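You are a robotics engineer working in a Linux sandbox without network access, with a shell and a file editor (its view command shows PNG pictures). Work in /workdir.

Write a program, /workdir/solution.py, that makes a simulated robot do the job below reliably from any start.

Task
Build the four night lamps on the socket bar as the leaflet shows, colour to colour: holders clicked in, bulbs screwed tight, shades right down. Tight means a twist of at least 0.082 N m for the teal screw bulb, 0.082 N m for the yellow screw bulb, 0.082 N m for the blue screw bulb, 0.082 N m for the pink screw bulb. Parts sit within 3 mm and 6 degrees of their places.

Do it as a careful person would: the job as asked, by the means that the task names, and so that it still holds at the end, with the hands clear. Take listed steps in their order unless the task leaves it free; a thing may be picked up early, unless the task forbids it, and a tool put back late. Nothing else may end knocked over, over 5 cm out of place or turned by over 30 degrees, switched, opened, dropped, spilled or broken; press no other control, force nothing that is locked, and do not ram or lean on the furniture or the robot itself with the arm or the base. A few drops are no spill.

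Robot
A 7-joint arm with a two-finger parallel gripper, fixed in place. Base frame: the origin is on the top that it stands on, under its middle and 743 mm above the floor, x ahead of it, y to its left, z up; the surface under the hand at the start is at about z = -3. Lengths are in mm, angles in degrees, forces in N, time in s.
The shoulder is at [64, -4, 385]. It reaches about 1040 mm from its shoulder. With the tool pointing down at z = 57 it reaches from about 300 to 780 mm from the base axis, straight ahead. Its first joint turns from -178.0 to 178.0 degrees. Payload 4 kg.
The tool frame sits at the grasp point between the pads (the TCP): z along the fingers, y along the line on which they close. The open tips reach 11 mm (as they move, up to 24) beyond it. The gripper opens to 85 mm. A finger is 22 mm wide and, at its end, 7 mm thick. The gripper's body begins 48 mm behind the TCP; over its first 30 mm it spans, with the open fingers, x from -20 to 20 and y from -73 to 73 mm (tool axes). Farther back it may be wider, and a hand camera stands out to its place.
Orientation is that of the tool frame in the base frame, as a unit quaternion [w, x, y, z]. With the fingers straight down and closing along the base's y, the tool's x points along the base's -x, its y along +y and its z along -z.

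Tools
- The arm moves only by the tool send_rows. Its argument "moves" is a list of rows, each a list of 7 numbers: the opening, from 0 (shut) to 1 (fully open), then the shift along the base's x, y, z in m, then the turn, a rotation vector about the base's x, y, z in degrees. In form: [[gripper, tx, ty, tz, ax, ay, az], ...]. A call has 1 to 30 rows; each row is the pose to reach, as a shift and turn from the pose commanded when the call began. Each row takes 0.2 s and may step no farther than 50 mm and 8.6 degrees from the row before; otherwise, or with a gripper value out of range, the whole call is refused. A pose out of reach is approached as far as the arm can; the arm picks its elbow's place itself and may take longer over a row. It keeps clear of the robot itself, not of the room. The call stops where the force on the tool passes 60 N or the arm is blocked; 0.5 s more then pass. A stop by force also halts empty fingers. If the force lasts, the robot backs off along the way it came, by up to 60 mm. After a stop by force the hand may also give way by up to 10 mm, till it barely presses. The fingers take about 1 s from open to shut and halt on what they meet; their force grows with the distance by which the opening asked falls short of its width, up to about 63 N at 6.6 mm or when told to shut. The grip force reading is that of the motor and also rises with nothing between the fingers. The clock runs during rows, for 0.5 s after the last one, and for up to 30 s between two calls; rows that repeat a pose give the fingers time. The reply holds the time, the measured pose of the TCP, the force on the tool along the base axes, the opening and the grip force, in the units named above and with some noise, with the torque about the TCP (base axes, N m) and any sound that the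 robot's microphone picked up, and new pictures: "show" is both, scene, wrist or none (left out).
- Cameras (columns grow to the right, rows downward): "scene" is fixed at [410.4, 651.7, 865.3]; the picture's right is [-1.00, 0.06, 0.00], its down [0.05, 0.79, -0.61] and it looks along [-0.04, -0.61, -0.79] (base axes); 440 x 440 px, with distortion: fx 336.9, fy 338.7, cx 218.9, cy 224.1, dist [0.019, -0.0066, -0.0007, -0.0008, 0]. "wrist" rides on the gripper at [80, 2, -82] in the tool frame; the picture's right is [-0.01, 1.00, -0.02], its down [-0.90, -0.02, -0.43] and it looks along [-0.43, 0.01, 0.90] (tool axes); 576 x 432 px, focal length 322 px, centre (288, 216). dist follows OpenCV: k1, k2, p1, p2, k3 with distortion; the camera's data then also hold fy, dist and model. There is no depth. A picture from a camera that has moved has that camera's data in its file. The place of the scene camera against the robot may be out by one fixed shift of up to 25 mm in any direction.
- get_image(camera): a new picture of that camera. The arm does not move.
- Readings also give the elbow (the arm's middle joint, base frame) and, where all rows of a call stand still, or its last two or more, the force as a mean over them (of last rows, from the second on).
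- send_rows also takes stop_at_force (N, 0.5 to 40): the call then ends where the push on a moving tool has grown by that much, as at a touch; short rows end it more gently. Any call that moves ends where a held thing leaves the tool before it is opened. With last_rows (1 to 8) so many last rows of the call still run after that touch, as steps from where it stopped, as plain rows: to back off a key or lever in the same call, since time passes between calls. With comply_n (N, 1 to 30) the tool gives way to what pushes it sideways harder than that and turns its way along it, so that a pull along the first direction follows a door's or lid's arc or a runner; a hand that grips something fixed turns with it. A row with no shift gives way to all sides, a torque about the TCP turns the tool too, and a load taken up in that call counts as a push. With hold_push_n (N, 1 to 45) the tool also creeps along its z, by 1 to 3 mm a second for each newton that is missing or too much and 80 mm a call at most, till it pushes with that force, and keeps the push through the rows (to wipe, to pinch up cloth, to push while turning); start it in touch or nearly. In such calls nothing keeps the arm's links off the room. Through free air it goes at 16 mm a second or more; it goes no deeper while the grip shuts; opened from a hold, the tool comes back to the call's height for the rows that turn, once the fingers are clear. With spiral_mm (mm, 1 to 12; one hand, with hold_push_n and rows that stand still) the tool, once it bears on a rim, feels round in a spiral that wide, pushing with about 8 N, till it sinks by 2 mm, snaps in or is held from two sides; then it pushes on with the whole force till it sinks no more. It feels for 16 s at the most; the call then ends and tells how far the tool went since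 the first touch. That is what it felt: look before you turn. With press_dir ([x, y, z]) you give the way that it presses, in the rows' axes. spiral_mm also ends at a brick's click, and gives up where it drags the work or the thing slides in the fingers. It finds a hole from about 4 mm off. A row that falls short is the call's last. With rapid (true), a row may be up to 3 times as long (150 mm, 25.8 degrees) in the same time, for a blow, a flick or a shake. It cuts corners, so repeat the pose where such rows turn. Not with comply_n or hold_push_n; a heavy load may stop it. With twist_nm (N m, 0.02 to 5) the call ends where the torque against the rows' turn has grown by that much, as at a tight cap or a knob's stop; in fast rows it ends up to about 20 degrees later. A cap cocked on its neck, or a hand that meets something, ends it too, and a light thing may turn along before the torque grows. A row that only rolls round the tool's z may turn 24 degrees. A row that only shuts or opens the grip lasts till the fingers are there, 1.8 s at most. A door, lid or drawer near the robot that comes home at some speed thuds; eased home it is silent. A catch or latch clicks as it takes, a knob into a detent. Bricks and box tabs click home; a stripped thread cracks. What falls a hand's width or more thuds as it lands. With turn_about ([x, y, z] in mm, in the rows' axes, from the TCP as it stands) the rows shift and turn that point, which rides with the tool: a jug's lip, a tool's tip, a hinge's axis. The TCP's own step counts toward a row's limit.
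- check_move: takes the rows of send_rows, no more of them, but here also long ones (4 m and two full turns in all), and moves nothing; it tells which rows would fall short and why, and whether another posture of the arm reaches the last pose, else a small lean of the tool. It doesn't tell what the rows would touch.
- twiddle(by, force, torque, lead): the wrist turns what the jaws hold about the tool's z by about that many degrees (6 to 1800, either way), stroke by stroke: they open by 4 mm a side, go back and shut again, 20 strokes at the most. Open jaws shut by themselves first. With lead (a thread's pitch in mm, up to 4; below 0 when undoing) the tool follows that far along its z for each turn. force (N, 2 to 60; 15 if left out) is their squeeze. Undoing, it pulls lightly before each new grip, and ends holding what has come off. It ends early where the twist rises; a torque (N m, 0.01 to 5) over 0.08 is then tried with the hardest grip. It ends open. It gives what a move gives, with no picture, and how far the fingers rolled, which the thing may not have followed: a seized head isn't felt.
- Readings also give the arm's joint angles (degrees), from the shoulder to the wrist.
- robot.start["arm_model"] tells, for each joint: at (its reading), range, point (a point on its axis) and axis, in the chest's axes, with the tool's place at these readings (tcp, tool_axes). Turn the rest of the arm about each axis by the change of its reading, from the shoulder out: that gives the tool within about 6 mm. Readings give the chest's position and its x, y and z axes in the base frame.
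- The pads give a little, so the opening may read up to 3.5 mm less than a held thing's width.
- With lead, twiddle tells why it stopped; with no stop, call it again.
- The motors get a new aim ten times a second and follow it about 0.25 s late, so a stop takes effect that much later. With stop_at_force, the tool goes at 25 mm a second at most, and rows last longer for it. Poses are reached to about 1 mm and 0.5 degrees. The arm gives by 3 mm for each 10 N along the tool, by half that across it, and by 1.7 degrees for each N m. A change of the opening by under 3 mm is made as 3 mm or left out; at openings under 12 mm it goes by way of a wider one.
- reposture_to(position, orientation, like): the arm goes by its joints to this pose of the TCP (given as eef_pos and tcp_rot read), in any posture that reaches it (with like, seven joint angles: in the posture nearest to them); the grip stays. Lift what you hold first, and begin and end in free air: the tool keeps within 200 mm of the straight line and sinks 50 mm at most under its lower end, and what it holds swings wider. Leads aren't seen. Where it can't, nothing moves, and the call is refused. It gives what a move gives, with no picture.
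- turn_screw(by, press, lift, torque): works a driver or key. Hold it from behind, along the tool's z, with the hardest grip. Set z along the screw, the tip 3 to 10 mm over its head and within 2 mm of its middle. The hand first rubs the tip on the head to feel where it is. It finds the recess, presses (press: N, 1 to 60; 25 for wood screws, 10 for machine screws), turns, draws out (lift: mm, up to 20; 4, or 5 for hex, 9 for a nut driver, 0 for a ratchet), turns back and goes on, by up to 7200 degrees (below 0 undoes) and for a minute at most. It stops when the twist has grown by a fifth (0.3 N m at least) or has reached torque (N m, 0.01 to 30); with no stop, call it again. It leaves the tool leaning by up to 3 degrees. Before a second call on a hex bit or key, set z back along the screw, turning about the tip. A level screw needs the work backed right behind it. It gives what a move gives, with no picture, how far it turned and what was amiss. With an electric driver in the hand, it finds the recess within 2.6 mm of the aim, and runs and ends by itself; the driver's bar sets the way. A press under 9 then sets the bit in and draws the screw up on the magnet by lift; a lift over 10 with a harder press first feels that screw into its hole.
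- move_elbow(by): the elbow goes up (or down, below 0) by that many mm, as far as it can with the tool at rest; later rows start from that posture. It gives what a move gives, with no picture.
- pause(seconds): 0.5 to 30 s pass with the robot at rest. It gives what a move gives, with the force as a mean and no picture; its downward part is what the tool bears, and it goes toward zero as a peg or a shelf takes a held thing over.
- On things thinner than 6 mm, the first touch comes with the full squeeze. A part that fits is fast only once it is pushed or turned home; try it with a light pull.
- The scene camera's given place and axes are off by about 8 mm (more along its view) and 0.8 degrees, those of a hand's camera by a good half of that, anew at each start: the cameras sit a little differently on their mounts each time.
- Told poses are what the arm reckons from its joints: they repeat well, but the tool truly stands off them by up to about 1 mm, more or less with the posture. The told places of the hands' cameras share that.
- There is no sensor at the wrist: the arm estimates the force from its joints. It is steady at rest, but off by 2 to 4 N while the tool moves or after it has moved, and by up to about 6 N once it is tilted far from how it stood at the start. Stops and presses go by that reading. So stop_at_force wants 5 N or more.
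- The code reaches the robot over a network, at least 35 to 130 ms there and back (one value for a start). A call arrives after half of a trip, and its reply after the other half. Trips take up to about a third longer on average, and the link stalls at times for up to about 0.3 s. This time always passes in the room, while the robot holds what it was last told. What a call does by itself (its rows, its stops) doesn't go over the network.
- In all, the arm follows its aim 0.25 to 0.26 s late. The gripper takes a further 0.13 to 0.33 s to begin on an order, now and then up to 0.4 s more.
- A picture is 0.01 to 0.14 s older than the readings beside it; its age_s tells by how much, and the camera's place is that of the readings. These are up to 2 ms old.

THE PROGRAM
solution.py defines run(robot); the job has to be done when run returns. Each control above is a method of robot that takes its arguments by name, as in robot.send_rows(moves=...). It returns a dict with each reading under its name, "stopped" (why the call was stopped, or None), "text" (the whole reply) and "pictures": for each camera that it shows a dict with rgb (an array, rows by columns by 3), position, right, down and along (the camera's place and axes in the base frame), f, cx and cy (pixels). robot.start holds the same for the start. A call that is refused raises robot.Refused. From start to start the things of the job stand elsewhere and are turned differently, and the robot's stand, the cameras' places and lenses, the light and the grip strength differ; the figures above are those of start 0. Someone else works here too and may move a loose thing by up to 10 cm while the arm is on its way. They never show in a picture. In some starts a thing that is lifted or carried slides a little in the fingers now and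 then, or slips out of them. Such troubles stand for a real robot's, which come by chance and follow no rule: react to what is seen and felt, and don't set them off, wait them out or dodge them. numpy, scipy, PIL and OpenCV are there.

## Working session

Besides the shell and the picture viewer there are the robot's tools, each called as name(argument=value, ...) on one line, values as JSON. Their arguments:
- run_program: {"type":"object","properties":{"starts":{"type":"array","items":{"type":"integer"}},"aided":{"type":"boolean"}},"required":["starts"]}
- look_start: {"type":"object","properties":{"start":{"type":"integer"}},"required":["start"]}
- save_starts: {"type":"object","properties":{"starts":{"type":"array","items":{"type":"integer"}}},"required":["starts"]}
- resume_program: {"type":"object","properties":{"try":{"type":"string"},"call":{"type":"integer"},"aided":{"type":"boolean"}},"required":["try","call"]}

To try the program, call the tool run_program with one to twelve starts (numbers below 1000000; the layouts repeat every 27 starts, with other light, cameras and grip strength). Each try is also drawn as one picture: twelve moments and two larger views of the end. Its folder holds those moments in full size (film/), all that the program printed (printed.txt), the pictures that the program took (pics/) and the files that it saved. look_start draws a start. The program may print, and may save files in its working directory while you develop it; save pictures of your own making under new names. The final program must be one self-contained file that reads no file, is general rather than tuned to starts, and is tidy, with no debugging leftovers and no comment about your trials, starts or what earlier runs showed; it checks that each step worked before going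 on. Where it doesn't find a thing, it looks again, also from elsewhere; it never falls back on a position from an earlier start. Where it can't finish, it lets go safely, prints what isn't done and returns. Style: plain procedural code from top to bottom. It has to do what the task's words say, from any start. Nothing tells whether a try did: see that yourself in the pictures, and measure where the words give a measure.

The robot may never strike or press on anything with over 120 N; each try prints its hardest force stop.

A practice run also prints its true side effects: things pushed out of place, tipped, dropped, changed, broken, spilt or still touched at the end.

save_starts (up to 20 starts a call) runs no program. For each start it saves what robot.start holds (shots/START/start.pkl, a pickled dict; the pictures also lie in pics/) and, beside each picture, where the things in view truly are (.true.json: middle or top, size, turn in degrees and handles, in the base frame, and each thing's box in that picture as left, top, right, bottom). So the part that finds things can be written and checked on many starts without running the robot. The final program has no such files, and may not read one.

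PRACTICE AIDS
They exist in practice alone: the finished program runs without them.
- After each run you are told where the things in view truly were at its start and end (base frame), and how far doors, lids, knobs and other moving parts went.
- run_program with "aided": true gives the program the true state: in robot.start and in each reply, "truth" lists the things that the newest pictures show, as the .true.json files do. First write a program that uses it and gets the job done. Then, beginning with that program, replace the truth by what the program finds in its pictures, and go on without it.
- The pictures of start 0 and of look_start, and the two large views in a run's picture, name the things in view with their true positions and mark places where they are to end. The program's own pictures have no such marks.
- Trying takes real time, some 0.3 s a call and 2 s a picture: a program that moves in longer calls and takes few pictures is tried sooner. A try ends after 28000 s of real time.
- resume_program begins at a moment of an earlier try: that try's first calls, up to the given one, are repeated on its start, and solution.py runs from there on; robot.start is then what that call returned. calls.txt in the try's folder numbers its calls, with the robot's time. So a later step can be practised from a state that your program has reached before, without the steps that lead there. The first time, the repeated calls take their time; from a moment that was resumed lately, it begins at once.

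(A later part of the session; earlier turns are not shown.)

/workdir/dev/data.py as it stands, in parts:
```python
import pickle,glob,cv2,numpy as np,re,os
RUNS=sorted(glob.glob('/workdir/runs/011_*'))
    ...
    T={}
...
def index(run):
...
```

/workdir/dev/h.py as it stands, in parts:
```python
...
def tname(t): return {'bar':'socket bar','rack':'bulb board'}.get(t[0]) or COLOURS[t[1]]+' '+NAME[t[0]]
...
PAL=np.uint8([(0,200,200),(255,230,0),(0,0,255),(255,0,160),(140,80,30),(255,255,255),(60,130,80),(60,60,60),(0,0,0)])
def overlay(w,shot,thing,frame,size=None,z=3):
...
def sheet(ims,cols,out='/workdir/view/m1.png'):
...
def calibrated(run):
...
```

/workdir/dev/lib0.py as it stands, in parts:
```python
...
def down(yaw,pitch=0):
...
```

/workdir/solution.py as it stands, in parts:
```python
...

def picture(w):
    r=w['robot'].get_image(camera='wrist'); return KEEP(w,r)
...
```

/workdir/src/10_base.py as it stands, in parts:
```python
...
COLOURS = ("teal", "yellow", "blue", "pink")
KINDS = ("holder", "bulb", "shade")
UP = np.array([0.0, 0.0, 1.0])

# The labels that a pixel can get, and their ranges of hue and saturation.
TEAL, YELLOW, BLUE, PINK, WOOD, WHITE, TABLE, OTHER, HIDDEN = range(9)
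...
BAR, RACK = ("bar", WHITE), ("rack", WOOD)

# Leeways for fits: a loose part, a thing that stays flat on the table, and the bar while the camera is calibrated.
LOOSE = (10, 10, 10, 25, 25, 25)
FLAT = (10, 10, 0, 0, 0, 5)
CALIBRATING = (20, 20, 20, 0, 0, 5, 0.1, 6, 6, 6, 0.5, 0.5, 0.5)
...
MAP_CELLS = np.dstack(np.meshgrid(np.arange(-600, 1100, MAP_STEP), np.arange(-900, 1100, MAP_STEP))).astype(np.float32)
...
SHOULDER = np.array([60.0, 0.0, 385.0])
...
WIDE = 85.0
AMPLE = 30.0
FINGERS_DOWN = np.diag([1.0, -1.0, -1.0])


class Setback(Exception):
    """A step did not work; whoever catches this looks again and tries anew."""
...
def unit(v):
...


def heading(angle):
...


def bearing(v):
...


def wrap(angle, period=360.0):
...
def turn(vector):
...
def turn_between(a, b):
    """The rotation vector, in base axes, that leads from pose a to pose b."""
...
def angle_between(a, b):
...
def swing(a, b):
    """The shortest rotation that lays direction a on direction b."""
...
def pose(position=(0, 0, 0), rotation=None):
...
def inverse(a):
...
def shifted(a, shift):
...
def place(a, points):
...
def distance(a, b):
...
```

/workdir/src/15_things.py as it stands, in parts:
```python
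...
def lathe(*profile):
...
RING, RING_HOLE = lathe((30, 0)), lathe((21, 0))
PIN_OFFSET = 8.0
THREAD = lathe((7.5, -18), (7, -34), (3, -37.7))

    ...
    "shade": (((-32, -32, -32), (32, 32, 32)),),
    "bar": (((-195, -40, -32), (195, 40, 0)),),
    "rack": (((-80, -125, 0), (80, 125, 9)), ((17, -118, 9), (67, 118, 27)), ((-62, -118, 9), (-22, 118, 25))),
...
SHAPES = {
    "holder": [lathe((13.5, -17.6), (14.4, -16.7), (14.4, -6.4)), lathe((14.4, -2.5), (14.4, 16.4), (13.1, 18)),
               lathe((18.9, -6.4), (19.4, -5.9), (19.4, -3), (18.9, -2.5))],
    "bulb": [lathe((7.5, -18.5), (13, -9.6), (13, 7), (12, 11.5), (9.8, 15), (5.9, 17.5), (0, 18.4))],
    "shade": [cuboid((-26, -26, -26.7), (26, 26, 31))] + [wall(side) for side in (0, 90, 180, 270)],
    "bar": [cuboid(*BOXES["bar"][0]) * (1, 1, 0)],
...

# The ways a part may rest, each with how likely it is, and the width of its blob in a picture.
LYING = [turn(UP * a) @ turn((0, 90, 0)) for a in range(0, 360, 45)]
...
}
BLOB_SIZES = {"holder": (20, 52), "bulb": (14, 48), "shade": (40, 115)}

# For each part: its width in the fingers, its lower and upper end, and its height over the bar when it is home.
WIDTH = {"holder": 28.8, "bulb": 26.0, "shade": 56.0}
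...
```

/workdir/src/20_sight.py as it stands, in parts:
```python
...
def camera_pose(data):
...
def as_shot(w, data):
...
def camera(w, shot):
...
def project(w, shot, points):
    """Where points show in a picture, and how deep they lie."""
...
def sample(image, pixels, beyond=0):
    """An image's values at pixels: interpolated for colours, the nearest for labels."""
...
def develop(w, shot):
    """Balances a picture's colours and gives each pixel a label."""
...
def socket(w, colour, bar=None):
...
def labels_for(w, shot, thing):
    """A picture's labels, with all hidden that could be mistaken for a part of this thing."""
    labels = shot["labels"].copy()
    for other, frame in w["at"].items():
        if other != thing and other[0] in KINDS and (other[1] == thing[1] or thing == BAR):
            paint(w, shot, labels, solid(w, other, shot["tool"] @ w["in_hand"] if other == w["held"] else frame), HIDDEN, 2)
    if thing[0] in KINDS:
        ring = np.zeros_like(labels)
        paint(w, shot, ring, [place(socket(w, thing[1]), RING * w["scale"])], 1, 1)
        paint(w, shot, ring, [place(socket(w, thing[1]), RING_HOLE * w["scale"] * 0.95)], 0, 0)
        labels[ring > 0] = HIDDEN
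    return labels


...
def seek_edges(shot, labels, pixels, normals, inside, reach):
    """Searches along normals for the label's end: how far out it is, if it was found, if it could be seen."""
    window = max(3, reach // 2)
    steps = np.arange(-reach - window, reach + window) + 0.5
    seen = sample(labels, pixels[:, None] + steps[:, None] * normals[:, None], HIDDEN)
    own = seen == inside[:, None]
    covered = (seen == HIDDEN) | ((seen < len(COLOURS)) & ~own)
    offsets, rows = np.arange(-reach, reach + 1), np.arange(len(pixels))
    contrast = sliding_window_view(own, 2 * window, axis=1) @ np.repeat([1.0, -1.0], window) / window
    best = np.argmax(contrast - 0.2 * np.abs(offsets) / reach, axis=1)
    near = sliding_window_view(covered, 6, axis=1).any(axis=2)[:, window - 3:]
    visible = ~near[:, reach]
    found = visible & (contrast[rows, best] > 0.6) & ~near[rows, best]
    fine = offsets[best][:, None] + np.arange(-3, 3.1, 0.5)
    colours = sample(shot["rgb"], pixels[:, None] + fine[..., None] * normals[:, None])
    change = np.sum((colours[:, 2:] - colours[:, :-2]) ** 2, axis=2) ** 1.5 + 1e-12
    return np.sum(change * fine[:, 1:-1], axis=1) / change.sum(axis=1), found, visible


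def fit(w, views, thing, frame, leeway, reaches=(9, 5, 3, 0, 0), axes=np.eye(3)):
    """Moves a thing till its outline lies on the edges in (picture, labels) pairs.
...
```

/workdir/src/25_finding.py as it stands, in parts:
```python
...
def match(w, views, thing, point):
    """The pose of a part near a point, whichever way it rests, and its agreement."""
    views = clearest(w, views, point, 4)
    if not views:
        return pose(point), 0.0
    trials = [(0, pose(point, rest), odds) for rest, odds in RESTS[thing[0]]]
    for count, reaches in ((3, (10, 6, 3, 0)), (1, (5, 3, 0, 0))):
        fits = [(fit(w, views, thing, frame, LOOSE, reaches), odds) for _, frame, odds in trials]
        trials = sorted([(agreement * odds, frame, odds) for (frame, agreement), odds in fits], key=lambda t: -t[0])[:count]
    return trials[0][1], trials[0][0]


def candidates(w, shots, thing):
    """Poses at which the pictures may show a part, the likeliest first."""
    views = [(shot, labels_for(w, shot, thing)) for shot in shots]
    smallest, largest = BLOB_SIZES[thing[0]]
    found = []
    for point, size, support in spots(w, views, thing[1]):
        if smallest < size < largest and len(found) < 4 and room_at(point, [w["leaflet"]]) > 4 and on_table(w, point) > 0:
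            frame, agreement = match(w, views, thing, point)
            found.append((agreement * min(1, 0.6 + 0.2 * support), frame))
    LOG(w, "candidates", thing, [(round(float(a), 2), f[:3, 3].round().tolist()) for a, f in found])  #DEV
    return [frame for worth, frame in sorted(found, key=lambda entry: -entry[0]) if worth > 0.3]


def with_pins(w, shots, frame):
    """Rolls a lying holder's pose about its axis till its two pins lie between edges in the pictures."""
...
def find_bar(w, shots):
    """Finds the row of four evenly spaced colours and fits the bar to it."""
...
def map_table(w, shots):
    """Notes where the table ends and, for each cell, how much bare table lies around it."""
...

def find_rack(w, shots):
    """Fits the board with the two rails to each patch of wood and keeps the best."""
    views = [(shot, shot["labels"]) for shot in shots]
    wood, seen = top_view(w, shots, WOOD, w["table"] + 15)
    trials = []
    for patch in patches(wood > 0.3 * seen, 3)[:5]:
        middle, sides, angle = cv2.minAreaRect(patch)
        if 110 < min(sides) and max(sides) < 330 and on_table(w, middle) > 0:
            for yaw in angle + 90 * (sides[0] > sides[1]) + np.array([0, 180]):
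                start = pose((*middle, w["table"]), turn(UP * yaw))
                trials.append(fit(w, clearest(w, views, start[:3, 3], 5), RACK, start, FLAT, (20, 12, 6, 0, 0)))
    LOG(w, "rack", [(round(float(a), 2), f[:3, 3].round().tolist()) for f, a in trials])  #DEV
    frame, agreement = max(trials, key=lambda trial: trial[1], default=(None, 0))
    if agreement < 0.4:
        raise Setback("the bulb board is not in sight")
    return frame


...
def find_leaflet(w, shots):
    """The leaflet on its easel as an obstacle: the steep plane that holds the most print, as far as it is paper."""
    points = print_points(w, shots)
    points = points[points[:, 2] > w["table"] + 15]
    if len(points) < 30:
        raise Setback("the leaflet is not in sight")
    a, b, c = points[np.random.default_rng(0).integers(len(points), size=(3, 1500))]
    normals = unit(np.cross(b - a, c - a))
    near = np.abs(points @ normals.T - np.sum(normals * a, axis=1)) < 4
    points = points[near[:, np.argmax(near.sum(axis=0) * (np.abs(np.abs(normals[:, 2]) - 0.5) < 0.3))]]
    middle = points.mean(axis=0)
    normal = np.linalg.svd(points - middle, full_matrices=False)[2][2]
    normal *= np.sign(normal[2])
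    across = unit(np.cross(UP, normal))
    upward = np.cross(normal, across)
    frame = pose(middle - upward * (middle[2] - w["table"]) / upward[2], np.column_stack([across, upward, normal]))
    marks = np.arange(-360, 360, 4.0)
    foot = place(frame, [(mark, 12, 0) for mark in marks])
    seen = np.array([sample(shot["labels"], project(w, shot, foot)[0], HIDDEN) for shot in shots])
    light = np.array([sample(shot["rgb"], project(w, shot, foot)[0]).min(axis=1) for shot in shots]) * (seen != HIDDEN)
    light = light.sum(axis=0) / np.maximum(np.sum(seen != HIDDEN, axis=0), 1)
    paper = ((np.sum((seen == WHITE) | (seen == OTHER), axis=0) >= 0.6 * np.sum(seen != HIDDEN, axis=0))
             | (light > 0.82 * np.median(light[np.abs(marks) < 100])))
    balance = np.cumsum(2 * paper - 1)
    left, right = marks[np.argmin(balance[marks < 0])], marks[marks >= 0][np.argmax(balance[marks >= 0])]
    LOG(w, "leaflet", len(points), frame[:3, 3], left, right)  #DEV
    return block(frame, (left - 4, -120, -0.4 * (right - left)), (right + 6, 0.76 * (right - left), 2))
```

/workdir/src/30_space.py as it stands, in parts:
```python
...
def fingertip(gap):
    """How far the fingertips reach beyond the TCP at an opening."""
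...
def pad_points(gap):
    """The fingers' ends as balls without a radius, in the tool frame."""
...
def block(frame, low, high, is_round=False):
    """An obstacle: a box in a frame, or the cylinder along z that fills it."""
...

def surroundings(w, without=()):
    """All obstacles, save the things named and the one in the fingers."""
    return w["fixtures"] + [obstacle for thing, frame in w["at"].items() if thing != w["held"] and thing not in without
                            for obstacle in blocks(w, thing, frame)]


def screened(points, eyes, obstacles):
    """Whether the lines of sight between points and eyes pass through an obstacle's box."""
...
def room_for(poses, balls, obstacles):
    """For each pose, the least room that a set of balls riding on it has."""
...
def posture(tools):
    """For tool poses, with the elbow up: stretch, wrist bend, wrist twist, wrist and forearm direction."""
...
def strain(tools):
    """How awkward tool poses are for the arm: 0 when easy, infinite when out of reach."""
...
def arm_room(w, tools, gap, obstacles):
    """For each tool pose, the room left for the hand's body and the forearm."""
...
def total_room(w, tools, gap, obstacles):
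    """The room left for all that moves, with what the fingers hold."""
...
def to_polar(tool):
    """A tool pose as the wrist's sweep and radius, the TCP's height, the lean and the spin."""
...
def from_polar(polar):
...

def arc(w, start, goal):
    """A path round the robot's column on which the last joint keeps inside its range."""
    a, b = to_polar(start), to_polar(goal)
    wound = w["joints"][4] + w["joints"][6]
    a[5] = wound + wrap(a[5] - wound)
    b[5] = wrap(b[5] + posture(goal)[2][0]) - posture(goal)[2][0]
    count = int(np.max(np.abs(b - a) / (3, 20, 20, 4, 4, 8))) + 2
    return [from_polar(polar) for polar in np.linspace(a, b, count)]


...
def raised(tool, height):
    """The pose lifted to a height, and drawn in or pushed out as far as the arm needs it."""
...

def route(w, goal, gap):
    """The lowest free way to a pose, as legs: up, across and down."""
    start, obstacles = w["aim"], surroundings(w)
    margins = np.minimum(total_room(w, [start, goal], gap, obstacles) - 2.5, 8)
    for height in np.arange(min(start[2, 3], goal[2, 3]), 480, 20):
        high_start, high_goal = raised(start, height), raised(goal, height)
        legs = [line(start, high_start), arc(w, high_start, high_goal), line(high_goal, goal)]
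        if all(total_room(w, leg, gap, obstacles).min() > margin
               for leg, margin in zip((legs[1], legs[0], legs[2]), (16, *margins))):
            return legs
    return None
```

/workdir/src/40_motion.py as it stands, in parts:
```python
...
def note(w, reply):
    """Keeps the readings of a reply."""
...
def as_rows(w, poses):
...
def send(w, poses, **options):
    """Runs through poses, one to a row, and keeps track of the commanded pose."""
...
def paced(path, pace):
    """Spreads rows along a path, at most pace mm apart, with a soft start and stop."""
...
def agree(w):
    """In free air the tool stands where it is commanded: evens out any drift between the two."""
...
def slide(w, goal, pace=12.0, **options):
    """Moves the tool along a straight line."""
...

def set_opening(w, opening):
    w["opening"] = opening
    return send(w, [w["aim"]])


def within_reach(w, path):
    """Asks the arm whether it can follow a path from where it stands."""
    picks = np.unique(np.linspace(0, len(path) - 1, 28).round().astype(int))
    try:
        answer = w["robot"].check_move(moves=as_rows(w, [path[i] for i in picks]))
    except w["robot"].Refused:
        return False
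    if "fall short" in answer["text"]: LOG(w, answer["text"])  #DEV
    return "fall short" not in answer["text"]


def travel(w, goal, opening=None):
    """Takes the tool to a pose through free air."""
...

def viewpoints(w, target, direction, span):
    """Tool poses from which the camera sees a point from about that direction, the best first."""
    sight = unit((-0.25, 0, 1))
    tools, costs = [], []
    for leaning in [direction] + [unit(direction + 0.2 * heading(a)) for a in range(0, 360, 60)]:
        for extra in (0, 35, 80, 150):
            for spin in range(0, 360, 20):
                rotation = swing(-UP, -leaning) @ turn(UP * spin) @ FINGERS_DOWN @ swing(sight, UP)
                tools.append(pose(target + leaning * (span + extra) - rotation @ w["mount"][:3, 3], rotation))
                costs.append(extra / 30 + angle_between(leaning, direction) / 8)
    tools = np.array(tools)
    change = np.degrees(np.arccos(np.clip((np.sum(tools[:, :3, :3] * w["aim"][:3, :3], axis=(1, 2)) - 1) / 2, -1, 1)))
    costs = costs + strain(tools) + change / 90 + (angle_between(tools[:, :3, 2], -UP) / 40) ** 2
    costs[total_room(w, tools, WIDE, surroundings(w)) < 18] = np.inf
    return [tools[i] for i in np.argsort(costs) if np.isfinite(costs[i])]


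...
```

```bash
cd /workdir && cat > dev/t9.py <<'E'
exec(open('/workdir/dev/h.py').read())
ims=[]
for r,t in (('47',('bulb',0)),('48',('bulb',0)),('51',('bulb',0)),('46',('bulb',3))):
    w,S,T,I=calibrated('runs/011_start'+r); x=T[tname(t)]; sh=[S[i] for i in I[tname(t)]]
    g,a=match(w,[(s,labels_for(w,s,t)) for s in sh],t,np.array(x['centre'])+(0,0,8.))
    for s in sh: ims+= [overlay(w,s,t,g,100,3),overlay(w,{**s,'raw':PAL[s['labels']]},t,g,100,3)]
sheet(ims,4)
sheet([S[i]['raw'] for i in (2,6,7)]+[PAL[S[i]['labels']] for i in (2,6,7)],3,'view/m2.png')
E
python3 dev/t9.py
```

```text
(no output)
```

View /workdir/view/m1.png

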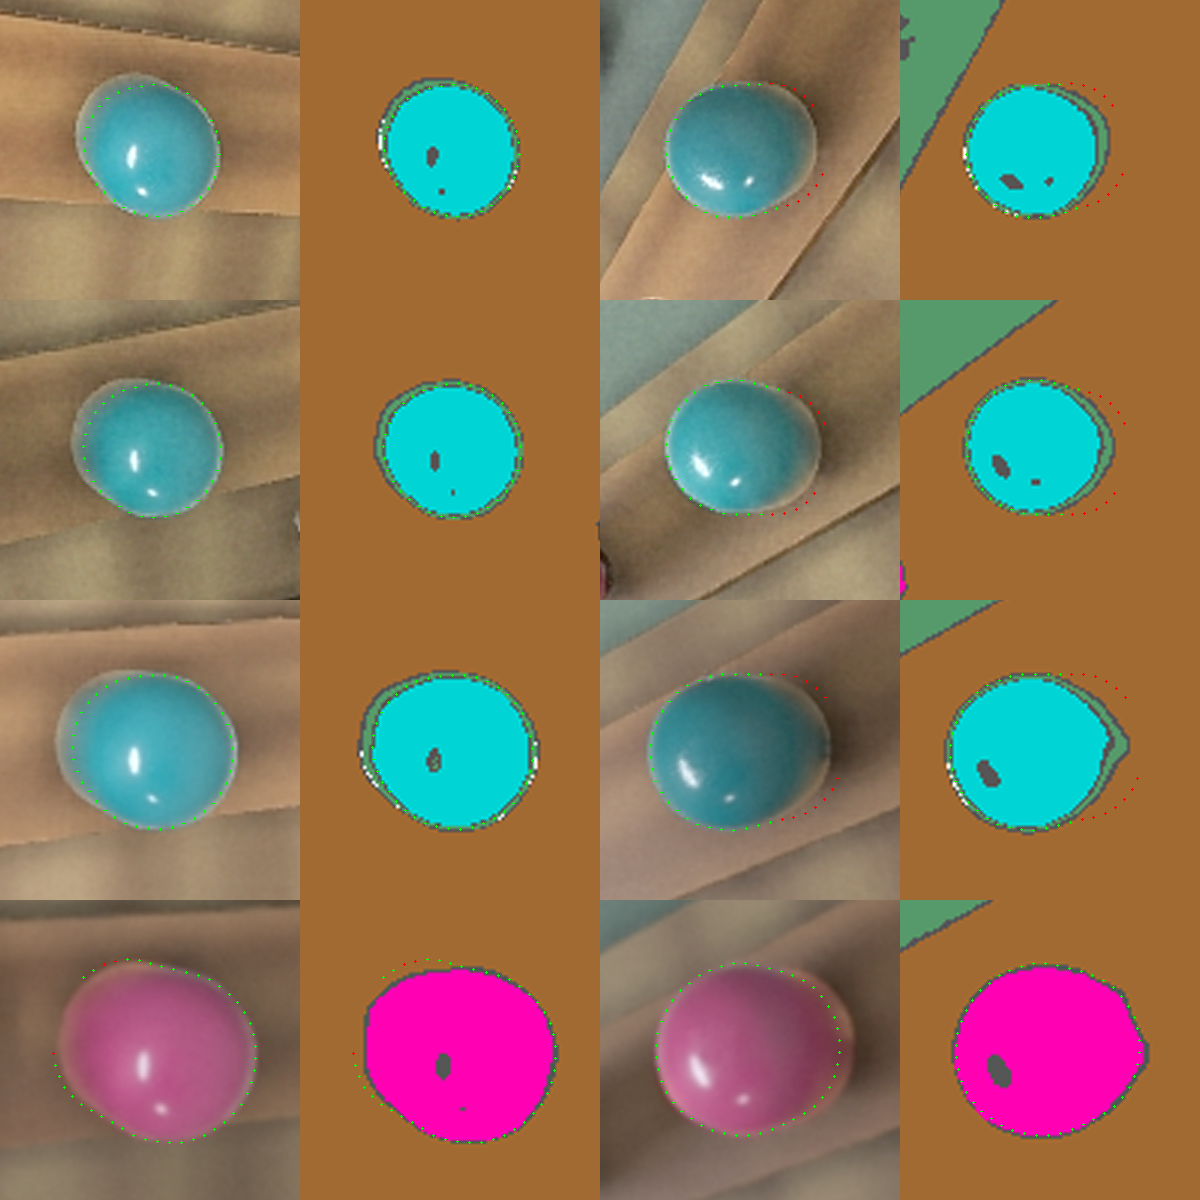

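View /workdir/view/m2.png

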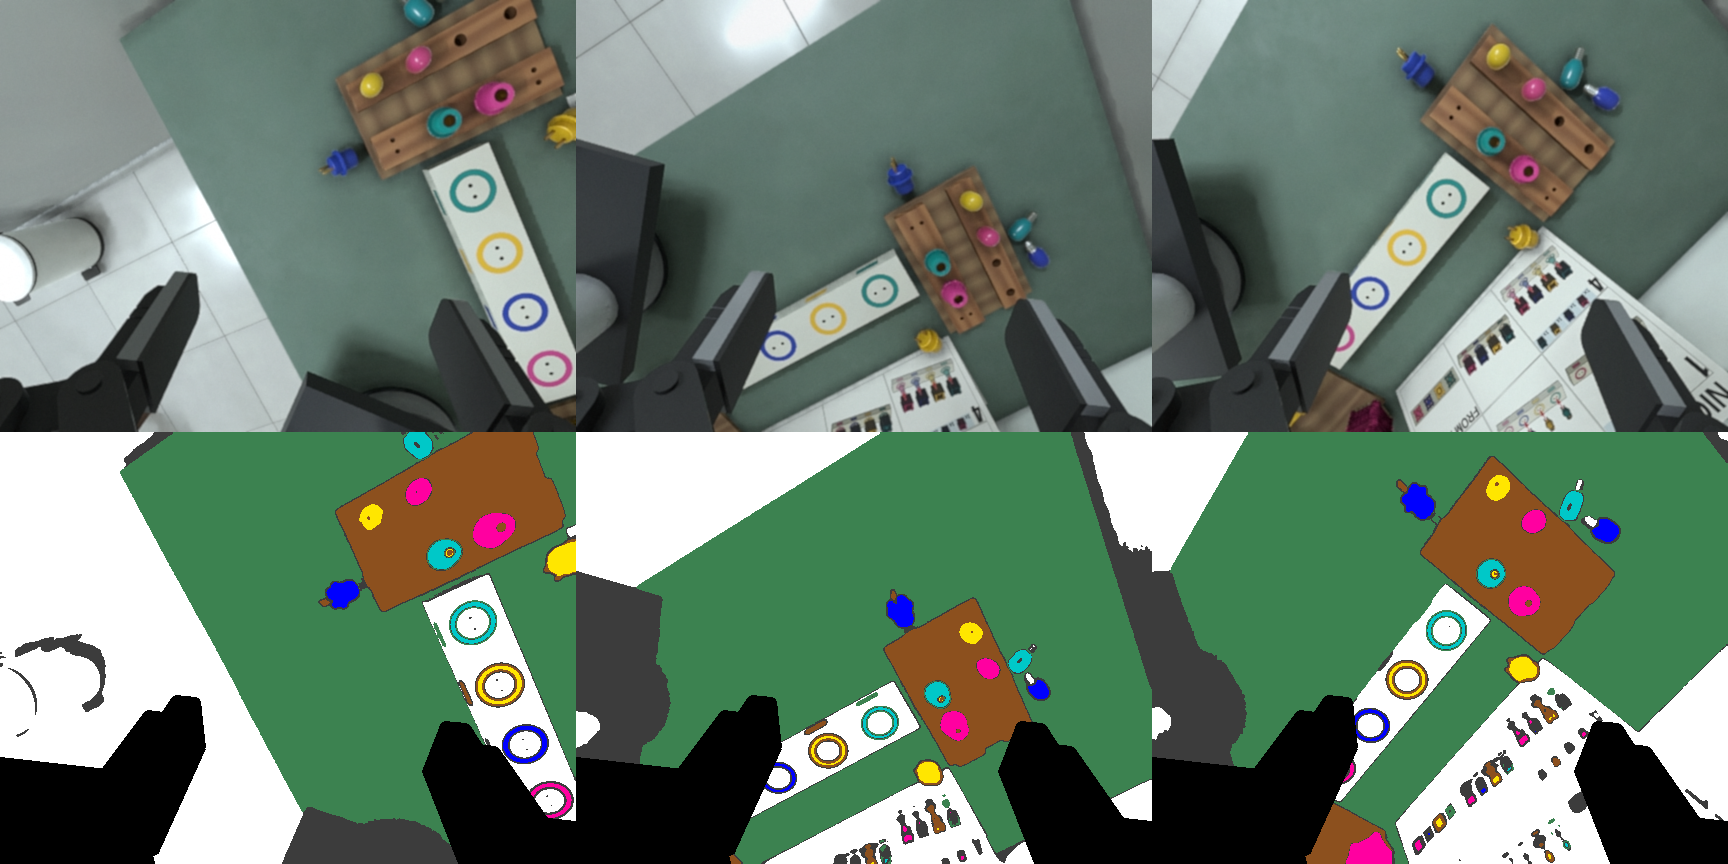

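```bash
cd /workdir && python3 - <<'E'
s=open('src/25_finding.py').read()
s=s.replace('''    trials = [(0, pose(point, rest), odds) for rest, odds in RESTS[thing[0]]]
    for count, reaches in ((3, (10, 6, 3, 0)), (1, (5, 3, 0, 0))):
        fits = [(fit(w, views, thing, frame, LOOSE, reaches), odds) for _, frame, odds in trials]
        trials = sorted([(agreement * odds, frame, odds) for (frame, agreement), odds in fits], key=lambda t: -t[0])[:count]
    return trials[0][1], trials[0][0]
''','''    trials = [(pose(point, rest), 0, leeway, odds) for rest, leeway, odds in RESTS[thing[0]]]
    for count, reaches in ((4, (10, 6, 3, 0)), (1, (5, 3, 0, 0))):
        trials = [(*fit(w, views, thing, frame, leeway, reaches), leeway, odds) for frame, _, leeway, odds in trials]
        trials = sorted(trials, key=lambda trial: -trial[1] * trial[3])[:count]
    return trials[0][:2]
''')
a=s.index('    foot = place(frame, [(mark, 12'); b=s.index('    balance =')
s=s[:a]+'''    foot = place(frame, [[(mark, up, 0) for mark in marks] for up in (10, 35, 60, 85)])
    seen = np.vstack([sample(shot["labels"], project(w, shot, foot)[0], HIDDEN) for shot in shots])
    paper = np.sum(seen == TABLE, axis=0) <= 0.3 * np.sum(seen != HIDDEN, axis=0)
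'''+s[b:]
s=s.replace('''    """Poses at which the pictures may show a part, the likeliest first."""''','''    """Poses at which the pictures may show a part, each with its agreement, the likeliest first."""''')
s=s.replace('found.append((agreement * min(1, 0.6 + 0.2 * support), frame))','found.append((frame, agreement * min(1, 0.55 + 0.25 * support)))')
s=s.replace('for a, f in found])','for f, a in found])')
s=s.replace('return [frame for worth, frame in sorted(found, key=lambda entry: -entry[0]) if worth > 0.3]','return sorted([entry for entry in found if entry[1] > 0.35], key=lambda entry: -entry[1])')
s=s.replace('''def find_rack(w, shots):''','''def walls(w):
    """A wall may stand at the table's edges behind the leaflet and behind the rack."""
    result, corners = [], np.pad(w["table edge"], ((0, 0), (0, 1)))
    for middle in (corners + np.roll(corners, 1, axis=0)) / 2:
        outward = unit(middle - corners.mean(axis=0))
        if max(outward @ unit(-w["leaflet"][0][:3, 2] * (1, 1, 0)), outward @ unit((w["at"][RACK] - w["at"][BAR])[:3, 3])) > 0.7:
            result.append(block(pose(middle, turn(UP * bearing(outward))), (5, -2000, -100), (500, 2000, 2000)))
    return result


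def find_rack(w, shots):''')
open('src/25_finding.py','w').write(s)

s=open('src/15_things.py').read()
a=s.index('# The ways a part may rest'); b=s.index('BLOB_SIZES')
s=s[:a]+'''# The ways a part may rest, each with a leeway and how likely it is, and the width of its blob in a picture.
LYING = [turn(UP * a) @ turn((0, 90, 0)) for a in range(0, 360, 45)]
RESTS = {
    "holder": [(np.eye(3), UPRIGHT, 1.1), (np.eye(3), LOOSE, 1), (FINGERS_DOWN, LOOSE, 0.9)]
    + [(rest, LOOSE, 1) for rest in LYING],
    "bulb": [(np.eye(3), UPRIGHT, 1.2), (np.eye(3), LOOSE, 1)] + [(rest, LOOSE, 1) for rest in LYING],
    "shade": [(turn(UP * a), LOOSE, 1) for a in (0, 30, 60)] + [(rest, LOOSE, 0.88) for rest in LYING[:4]],
}
'''+s[b:]
s=s.rstrip('\n')+'''
IN_RACK = {"holder": 44.7, "bulb": 46.7}


'''
open('src/15_things.py','w').write(s)

s=open('src/10_base.py').read()
s=s.replace('''# Leeways for fits: a loose part, a thing that stays flat on the table, and the bar while the camera is calibrated.
LOOSE = (10, 10, 10, 25, 25, 25)
''','''# Leeways for fits: a loose part, a standing one, a thing flat on the table, and the bar as a camera target.
LOOSE = (10, 10, 10, 25, 25, 25)
UPRIGHT = (10, 10, 10, 0, 0, 0)
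''')
open('src/10_base.py','w').write(s)

s=open('src/20_sight.py').read()
s=s.replace('''    labels = shot["labels"].copy()
''','''    labels = shot["labels"].copy()
    if thing not in (BAR, w["held"]):
        labels[(labels < len(COLOURS)) & (labels != thing[1])] = HIDDEN
''')
s=s.replace('''    """A picture's labels, with all hidden that could be mistaken for a part of this thing."""''','''    """A picture's labels, with all hidden that may cover this thing or be mistaken for it."""''')
s=s.replace('''    covered = (seen == HIDDEN) | ((seen < len(COLOURS)) & ~own)
''','').replace('sliding_window_view(covered, 6','sliding_window_view(seen == HIDDEN, 6')
open('src/20_sight.py','w').write(s)

s=open('src/40_motion.py').read()
s=s[:s.index('def viewpoints')]
s=s.replace('''def set_opening(w, opening):''','''def ease_off(w, unloaded):
    """Gives way to what presses on the tool, so that nothing springs when the fingers open."""
    for _ in range(4):
        push = w["force"] - unloaded
        if np.linalg.norm(push) < 6:
            break
        send(w, [shifted(w["aim"], 0.25 * push)] * 2)
    w["aim"] = w["tool"]


def set_opening(w, opening):''')
open('src/40_motion.py','w').write(s)
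E
cat > src/45_looking.py <<'E'
# ---------------------------------------------------------------- looking

def picture(w):
    reply = w["robot"].get_image(camera="wrist")
    KEEP(w, reply)  #DEV
    return develop(w, as_shot(w, reply["pictures"]["wrist"]))


def viewpoints(w, target, directions, dislikes, span):
    """Tool poses that show a point from one of some directions, the best first."""
    spins = np.array([turn(UP * spin) @ FINGERS_DOWN @ swing((-0.25, 0, 1), UP) for spin in range(0, 360, 20)])
    tools = np.tile(np.eye(4), (4, len(directions), len(spins), 1, 1))
    extras = np.array([0, 35, 80, 150])[:, None, None]
    tools[..., :3, :3] = np.array([swing(UP, direction) for direction in directions])[:, None] @ spins
    tools[..., :3, 3] = target + directions[:, None] * (span + extras[..., None]) - tools[..., :3, :3] @ w["mount"][:3, 3]
    change = np.linalg.norm(tools[..., :3, :3] - w["aim"][:3, :3], axis=(-2, -1))
    costs = extras / 30 + dislikes[:, None] + change / 2 + (angle_between(tools[..., :3, 2], -UP) / 40) ** 2
    tools = tools.reshape(-1, 4, 4)
    costs = costs.ravel() + strain(tools)
    tools = tools[np.argsort(costs)[:min(600, np.isfinite(costs).sum())]]
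    return tools[total_room(w, tools, WIDE, surroundings(w)) > 18]


def view(w, target, dislikes, span):
    """Goes to look at a point and returns the picture. The dislikes weigh the SIGHTS against each other."""
    for tool in viewpoints(w, target, SIGHTS, dislikes, span)[:50:5]:
        legs = route(w, w["aim"], tool, WIDE)
        if legs and within_reach(w, sum(legs, [])):
            travel(w, tool, WIDE)
            return picture(w)
    raise Setback("no place to look from")


def look_around(w, thing, target, count, slant):
    """Close pictures of a point from different sides, with as little in the way as can be."""
    around = target + np.array([14 * heading(a) for a in range(0, 360, 60)])
    in_the_way = screened(around, target + 170 * SIGHTS[:, None], surroundings(w, [(kind, thing[1]) for kind in KINDS]))
    dislikes = np.abs(angle_between(SIGHTS, UP) - slant) / 8 + 6 * in_the_way.mean(axis=1)
    shots = []
    for _ in range(count):
        shots.append(view(w, target, dislikes, 210 if thing[0] == "shade" else 170))
        dislikes = dislikes + np.maximum(0, 45 - angle_between(SIGHTS, camera(w, shots[-1])[:3, 3] - target)) / 6
    return shots


def survey(w):
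    """Pictures of the whole work area from high up."""
    shots = []
    for sweep, spin in [(70, -50), (45, -30), (50, 15), (78, 55)] + [(sweep, 70) for sweep in range(56, -77, -22)]:
        lean = 10 * heading(spin)
        travel(w, from_polar((sweep, 350, 410, lean[1], -8 - lean[0], spin)), WIDE)
        shots.append(picture(w))
    return shots


def take_stock(w, shots):
    """Notes where the table, the leaflet, the rack and the parts are."""
    w["table"] = w["at"][BAR][2, 3] - BAR_HEIGHT * w["scale"]
    for shot in shots:
        develop(w, shot)
    map_table(w, shots)
    w["at"][RACK], w["leaflet"] = find_rack(w, shots), find_leaflet(w, shots)
    w["fixtures"] = [block(pose(w["table"] * UP), (-2000, -2000, -500), (2000, 2000, 0)), w["leaflet"], *walls(w), *stand()]
    for thing in itertools.product(("shade", "holder", "bulb"), w["order"]):
        for frame, _ in candidates(w, shots, thing)[:1]:
            w["at"][thing] = frame


def get_bearings(w):
    """Finds everything, and measures the camera's place on the hand by the rings on the bar."""
    shots = survey(w)
    pixels = np.vstack([shot["raw"][::3, ::3].reshape(-1, 3) for shot in shots])
    pixels = pixels[pixels.max(axis=1) < 250]
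    w["white"] = np.median(pixels[pixels.min(axis=1) >= np.percentile(pixels.min(axis=1), 92)], axis=0)
    views = [(shot, develop(w, shot)["labels"]) for shot in shots]
    bar, w["scale"] = find_bar(w, shots)
    w["at"][BAR] = bar = fit(w, views, BAR, bar, CALIBRATING, (14, 8, 4, 0, 0))[0]
    take_stock(w, shots)
    far = -np.sign(bar[:3, 0] @ (SHOULDER - bar[:3, 3]))
    for along, lean_x, lean_y in ((100, 0.5, 0), (0, -0.45, 0.1), (50, 0, 0.4), (90, 0, -0.4), (-60, 0, 0)):
        direction = bar[:3, :3] @ (far * lean_x, lean_y, 1)
        shot = view(w, place(bar, (far * along, 0, 0)), angle_between(SIGHTS, direction) / 6, 170)
        views.append((shot, shot["labels"]))
    w["at"][BAR], agreement = fit(w, views, BAR, bar, CALIBRATING, (12, 10, 8, 6, 4, 0, 0))
    LOG(w, "calibrated", agreement, w["scale"], (inverse(w["told mount"]) @ w["mount"])[:3, 3]); ERR(w, BAR)  #DEV
    if agreement < 0.55:
        raise Setback("the pictures of the bar do not agree")
    take_stock(w, shots)


def follow_bar(w, shots, guess=None):
    """The bar lies loose: measures it anew, and moves what stands on it along."""
    before = w["at"][BAR]
    guess = before if guess is None else guess
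    guess = shifted(guess, (w["table"] + BAR_HEIGHT * w["scale"] - guess[2, 3]) * UP)
    bar, agreement = fit(w, [(shot, labels_for(w, shot, BAR)) for shot in shots], BAR, guess, (5, 5, 0.3, 0, 0, 2))
    LOG(w, "bar", agreement, (bar - before)[:3, 3], turn_between(before, bar)[2]); ERR(w, BAR, bar)  #DEV
    w["bar lost"] = agreement < 0.4
    if w["bar lost"]:
        raise Setback("the socket bar is not where it was")
    for thing in [thing for thing in w["at"] if thing[0] in KINDS and at_socket(w, thing)]:
        w["at"][thing] = bar @ inverse(before) @ w["at"][thing]
    w["at"][BAR] = bar


def home(w, thing):
    return shifted(socket(w, thing[1]), HOME[thing[0]] * w["scale"] * UP)


def at_socket(w, thing):
    offset = inverse(home(w, thing)) @ w["at"][thing]
    return np.hypot(*offset[:2, 3]) < 7 and abs(offset[2, 3]) < 11 and angle_between(offset[:3, 2], UP) < 15


def search(w, thing):
    """Yields points where a part may be: where it was, then what shows from higher up, farther and farther off."""
    last = w["at"].get(thing, w["at"][BAR])[:3, 3]
    if thing in w["at"]:
        yield last
    corners = np.pad(w["table edge"], ((0, 0), (0, 1)))
    sides = [np.outer(np.arange(100, np.linalg.norm(side), 210), unit(side)) for side in corners[[1, 3]] - corners[0]]
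    targets = [corners[0] + a + b for a in sides[0] for b in sides[1]] + [last * (1, 1, 0)]
    for target in sorted(targets, key=lambda target: np.linalg.norm(target - last)):
        try:
            shot = view(w, target, angle_between(SIGHTS, UP) / 20, 330)
        except Setback:
            continue
        for frame, _ in candidates(w, [shot], thing)[:2]:
            yield frame[:3, 3]


def settled(w, shots, thing, frame):
    """Adds what an outline does not tell: a part's height in the rack, and which way a holder's pins stand."""
    kind, rack = thing[0], w["at"][RACK]
    if kind != "shade" and angle_between(frame[:3, 2], UP) < 8:
        lift = w["table"] + IN_RACK[kind] * w["scale"] - frame[2, 3]
        frame = pose(frame[:3, 3] + (abs(lift) < 4) * lift * UP, swing(UP, frame[:3, 2]) @ rack[:3, :3])
    elif kind == "holder":
        towards_pins = unit(UP - 0.7 * unit(frame[:3, 2] * (1, 1, 0)))
        frame = with_pins(w, shots + [view(w, frame[:3, 3], angle_between(SIGHTS, towards_pins) / 8, 170)], frame)
    return frame


def inspect(w, thing):
    """Looks closely at a part, wherever it is, and notes its pose and that of its neighbours."""
    if thing in w["at"] and at_socket(w, thing):
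        shots = look_around(w, thing, w["at"][thing][:3, 3], 2, 42)
        follow_bar(w, shots)
        leeway = (3, 3, 5, 2, 2, 5) if thing[0] == "shade" else (1, 1, 5, 0.3, 0.3, 0)
        frame, agreement = fit(w, [(shot, labels_for(w, shot, thing)) for shot in shots], thing, w["at"][thing], leeway)
        LOG(w, "seated", thing, agreement, (inverse(home(w, thing)) @ frame)[:3, 3]); ERR(w, thing, frame)  #DEV
        if agreement > 0.45:
            w["at"][thing] = frame
            return
    for point in search(w, thing):
        for _ in range(3):
            shots = look_around(w, thing, point, 3, 28)
            found = candidates(w, shots, thing)
            if found and found[0][1] > 0.6 and np.linalg.norm(found[0][0][:3, 3] - point) < 45:
                note_neighbours(w, shots, point)
                w["at"][thing] = settled(w, shots, thing, found[0][0])
                ERR(w, thing)  #DEV
                return
            found = candidates(w, shots[-1:], thing)
            if not found or np.linalg.norm(found[0][0][:3, 3] - point) < 10:
                break
            point = found[0][0][:3, 3]
    w["at"].pop(thing, None)
    raise Setback("it is nowhere to be seen")


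def note_neighbours(w, shots, point):
    """Updates the rack and the loose parts that show near a point."""
    if np.linalg.norm(w["at"][RACK][:3, 3] - point) < 200:
        rack, agreement = fit(w, [(shot, labels_for(w, shot, RACK)) for shot in shots], RACK, w["at"][RACK], FLAT)
        if agreement > 0.45:
            w["at"][RACK] = rack
    for thing in itertools.product(KINDS, w["order"]):
        if thing not in w["at"] or not at_socket(w, thing):
            for frame, agreement in candidates(w, shots, thing)[:1]:
                if agreement > 0.7 and np.linalg.norm(frame[:3, 3] - point) < 130:
                    w["at"][thing] = frame


E
cat > src/50_grips.py <<'E'
# ---------------------------------------------------------------- choosing a grip
# A grip is (tool pose in the part's frame, width, cost); it may be turned about the part's axis.

def grip_at(lean, point, beyond, width, roll=0):
    """The tool pose, leaning from a part's axis, whose fingertips reach so far beyond a point."""
    rotation = turn((0, lean, 0)) @ FINGERS_DOWN @ turn(UP * roll)
    return pose(point + (beyond - fingertip(width)) * rotation[:, 2], rotation)


def building_grips(w, kind):
    """Grips with which a part can be set in: a holder's neck, a bulb's glass, a shade between its corner posts."""
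    scale, width, grips = w["scale"], WIDTH[kind] * w["scale"], []
    for lean in (0, 11, -11, 18, -18, 24, -24, 30, -30, 38, -38, 46, -46, 54, -54, 64, -64):
        sine, cosine = np.sin(np.radians(abs(lean))), np.cos(np.radians(lean))
        if kind == "shade" and abs(lean) <= 30:
            depth = (26 - 0.3 * abs(lean)) * scale
            tip = np.array([-np.sign(lean) * depth * sine / cosine / 2, 0, 32 * scale - depth + 11 * sine])
            grips.append((grip_at(lean, tip, 0, width), width, (lean / 25) ** 2))
        elif kind != "shade":
            lowest = 0 if kind == "holder" else -10 - 5 * sine
            for beyond in (9, 6, 3) if abs(lean) > 20 else (9,):
                point = (lowest * scale + beyond * cosine + 11 * sine) * UP
                grips.append((grip_at(lean, point, beyond, width), width, (lean / 42) ** 2 + (9 - beyond) / 6 * sine))
    return grips


def moving_grips(w, kind):
    """Grips that only have to carry a part to a better place: across its middle, or from end to end."""
    low, high = np.array(ENDS[kind]) * w["scale"]
    height, width = np.array((-4.5, 38.8) if kind == "holder" else (-1, WIDTH[kind])) * w["scale"]
    grips = []
    for beyond in (10, 7, 4):
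        shallow = (10 - beyond) / 5
        for lean in (45, 60, 75, 90, 105, 120, 135):
            grips += [(grip_at(side * lean, height * UP, beyond, width), width, shallow) for side in (-1, 1)]
        for lean, roll, aside in itertools.product((78, 90, 102), (90, -90), (-4, 0, 4)):
            grips.append((grip_at(lean, np.array([0, aside, (low + high) / 2]), beyond, high - low, roll), high - low,
                          1 + shallow + abs(lean - 90) / 10 + abs(aside) / 8))
    return grips


def hardship(w, tools, lifts, width, opening, obstacles):
    """The cost of gripping or letting go at tool poses that are come to from a lift away; infinite where it can't be."""
    costs = (strain(tools) + strain(shifted(tools, lifts))) / 2 + (angle_between(tools[:, :3, 2], -UP) / 65) ** 4
    for share, gap in ((0, width), (0, opening), (0.4, opening), (1, opening)):
        some = np.flatnonzero(costs < 12)
        moved = shifted(tools, share * lifts)[some]
        pads, arm = room_for(moved, pad_points(gap), obstacles), arm_room(w, moved, gap, obstacles)
        costs[some] += np.where((pads < 1.2) | (arm < 4), np.inf, np.maximum(0, 4 - pads) / 4 + np.maximum(0, 18 - arm) / 20)
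    return np.where(costs < 12, costs, np.inf)


def way_in(frame, tools):
    """From where the open fingers come down on a part without brushing it."""
    if angle_between(frame[:3, 2], UP) < 30:
        return np.broadcast_to(APPROACH * frame[:3, 2], tools[..., :3, 1].shape)
    return APPROACH * unit(UP - tools[..., 2:3, 1] * tools[..., :3, 1])


def plans(w, thing, frame, target, grips, symmetry):
    """Ways to take a part from a pose to a target, as (cost, pick, put, width, opening), the best first."""
    count = 4 if thing[0] == "shade" else 36
    turns = np.array([pose(rotation=turn(UP * a)) for a in np.arange(count) * 360 / count])
    obstacles, result = surroundings(w, [thing]), []
    for width in {width for _, width, _ in grips}:
        holds = (turns @ np.array([grip for grip, wide, _ in grips if wide == width])[:, None]).reshape(-1, 4, 4)
        picks, puts = frame @ holds, target @ holds
        taking = np.array([hardship(w, picks, way_in(frame, picks), width, width + play, obstacles) + (18 - play) / 12
                           for play in (18, 9)])
        costs = taking.min(axis=0).reshape(-1, count) + [[cost] for _, wide, cost in grips if wide == width]
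        putting, needed = np.full(len(puts), np.inf), np.repeat(np.isfinite(costs).any(axis=1), count)
        putting[needed] = hardship(w, puts[needed], 70 * UP, width, width + RELEASE[thing[0]], obstacles)
        for steps in range(0, count, count // symmetry):
            partners = np.roll(np.arange(len(puts)).reshape(-1, count), steps, axis=1).ravel()
            totals = costs.ravel() + putting[partners] + np.linalg.norm((picks - puts[partners])[:, :3, :3], axis=(1, 2)) / 6
            result += [(totals[i], picks[i], puts[partners[i]], width, width + (18, 9)[taking[:, i].argmin()])
                       for i in np.flatnonzero(np.isfinite(totals))]
    return sorted(result, key=lambda plan: plan[0])


def plans_to_build(w, thing, frame):
    return plans(w, thing, frame, home(w, thing), building_grips(w, thing[0]), SYMMETRY[thing[0]])


def workable(w, thing, choices):
    """The first of some plans that the arm can follow all the way, or None."""
    bad_picks, bad_puts = [], []
    for cost, pick, put, width, opening in choices:
        if len(bad_picks) + len(bad_puts) > 14:
            break
        if any(np.linalg.norm((tool - bad)[:3, :3]) < 0.35 for tool, bads in ((pick, bad_picks), (put, bad_puts)) for bad in bads):
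            continue
        there = route(w, w["aim"], shifted(pick, way_in(w["at"][thing], pick)), opening)
        back = route(w, shifted(pick, APPROACH * UP), shifted(put, 70 * UP), width)
        if not there or not within_reach(w, sum(there, []), [pick]):
            bad_picks.append(pick)
        elif not back or not within_reach(w, sum(there, []), [pick], sum(back, []), [put]):
            bad_puts.append(put)
        else:
            LOG(w, "plan", cost, "of", len(choices), "pick", to_polar(pick).round(), "put", to_polar(put).round(), width, opening)  #DEV
            return pick, put, width, opening
    return None


def free_spot(w, thing):
    """A point on bare table, well away from all things and handy for the arm."""
    points = np.dstack([MAP_CELLS, np.full(MAP_CELLS.shape[:2], w["table"])])
    room = np.minimum(w["bare"], 130)
    for other, frame in w["at"].items():
        if other != thing:
            room = np.minimum(room, np.linalg.norm(MAP_CELLS - frame[:2, 3], axis=2) - 35)
    outward = (points - SHOULDER).transpose(2, 0, 1)
    worth = room - 0.5 * np.abs(np.hypot(outward[0], outward[1]) - 450) - 3 * np.maximum(0, np.abs(bearing(outward)) - 70)
    return points[np.unravel_index(np.argmax(worth - 500 * (room < 45)), worth.shape)]


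def resting(w, kind, rotation, spot):
    """The pose of a part, turned so, that just clears the table at a spot."""
    points = np.vstack(SHAPES[kind] + [lathe((5, ENDS[kind][0]))]) * w["scale"]
    return pose(spot + (1 - (points @ rotation[2]).min()) * UP, rotation)


def plan_to_move(w, thing):
    """A plan that lays a part down in the open, so that it can be taken and built in from there."""
    kind, frame, spot, layings = thing[0], w["at"][thing], free_spot(w, thing), []
    for azimuth, roll in itertools.product(range(0, 360, 45), (0, 45, 90, 135) if kind == "holder" else (0,)):
        rotation = turn(UP * azimuth) @ turn((0, 105 if kind == "holder" else 90, 0)) @ turn(UP * roll)
        laid = resting(w, kind, rotation, spot)
        layings += [(plan[0], laid) for plan in plans_to_build(w, thing, laid)[:1]]
    choices = []
    for cost, laid in sorted(layings, key=lambda laying: laying[0])[:10]:
        choices += [(cost + plan[0], *plan[1:]) for plan in plans(w, thing, frame, laid, moving_grips(w, kind), SYMMETRY[kind])]
    return workable(w, thing, sorted(choices, key=lambda plan: plan[0]))


def strokes(w, thing):
    """Arcs of tool poses, clockwise round a bulb in its holder, the handiest first."""
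    width, obstacles, result = WIDTH["bulb"] * w["scale"], surroundings(w, [thing]), []
    for lean in (0, 14, -14, 22, -22, 30, -30, 38, -38):
        grip = grip_at(lean, (2 + 0.04 * abs(lean)) * UP, 11, width)
        tools = np.array([home(w, thing) @ pose(rotation=turn(-UP * a)) @ grip for a in range(0, 720, 5)])
        costs = hardship(w, tools, APPROACH * UP, width, width + 16, obstacles)
        for sweep in (180, 140, 110, 85, 60, 40):
            worst = sliding_window_view(costs, sweep // 5 + 1).max(axis=1)
            first = np.argmin(worst)
            if np.isfinite(worst[first]):
                result.append((worst[first] + (lean / 30) ** 2 + 150 / sweep, list(tools[first:first + sweep // 5 + 1])))
    return [tools for _, tools in sorted(result, key=lambda entry: entry[0])]


E
cat > src/60_job.py <<'E'
# ---------------------------------------------------------------- handling the parts

def take(w, thing, pick, width, opening):
    """Grips a part, after a last look that it is still there, and lifts it."""
    frame = w["at"][thing]
    travel(w, shifted(pick, way_in(frame, pick)), opening)
    shot = picture(w)
    seen, agreement = fit(w, [(shot, labels_for(w, shot, thing))], thing, frame, (1, 1, 0.2, 0, 0, 0), (4, 0, 0))
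    LOG(w, "last look", agreement, (seen - frame)[:3, 3]); ERR(w, thing)  #DEV
    if agreement < 0.3 or distance(seen, frame) > 3:
        raise Setback("it has moved")
    reply = slide(w, pick, 5, stop_at_force=12)
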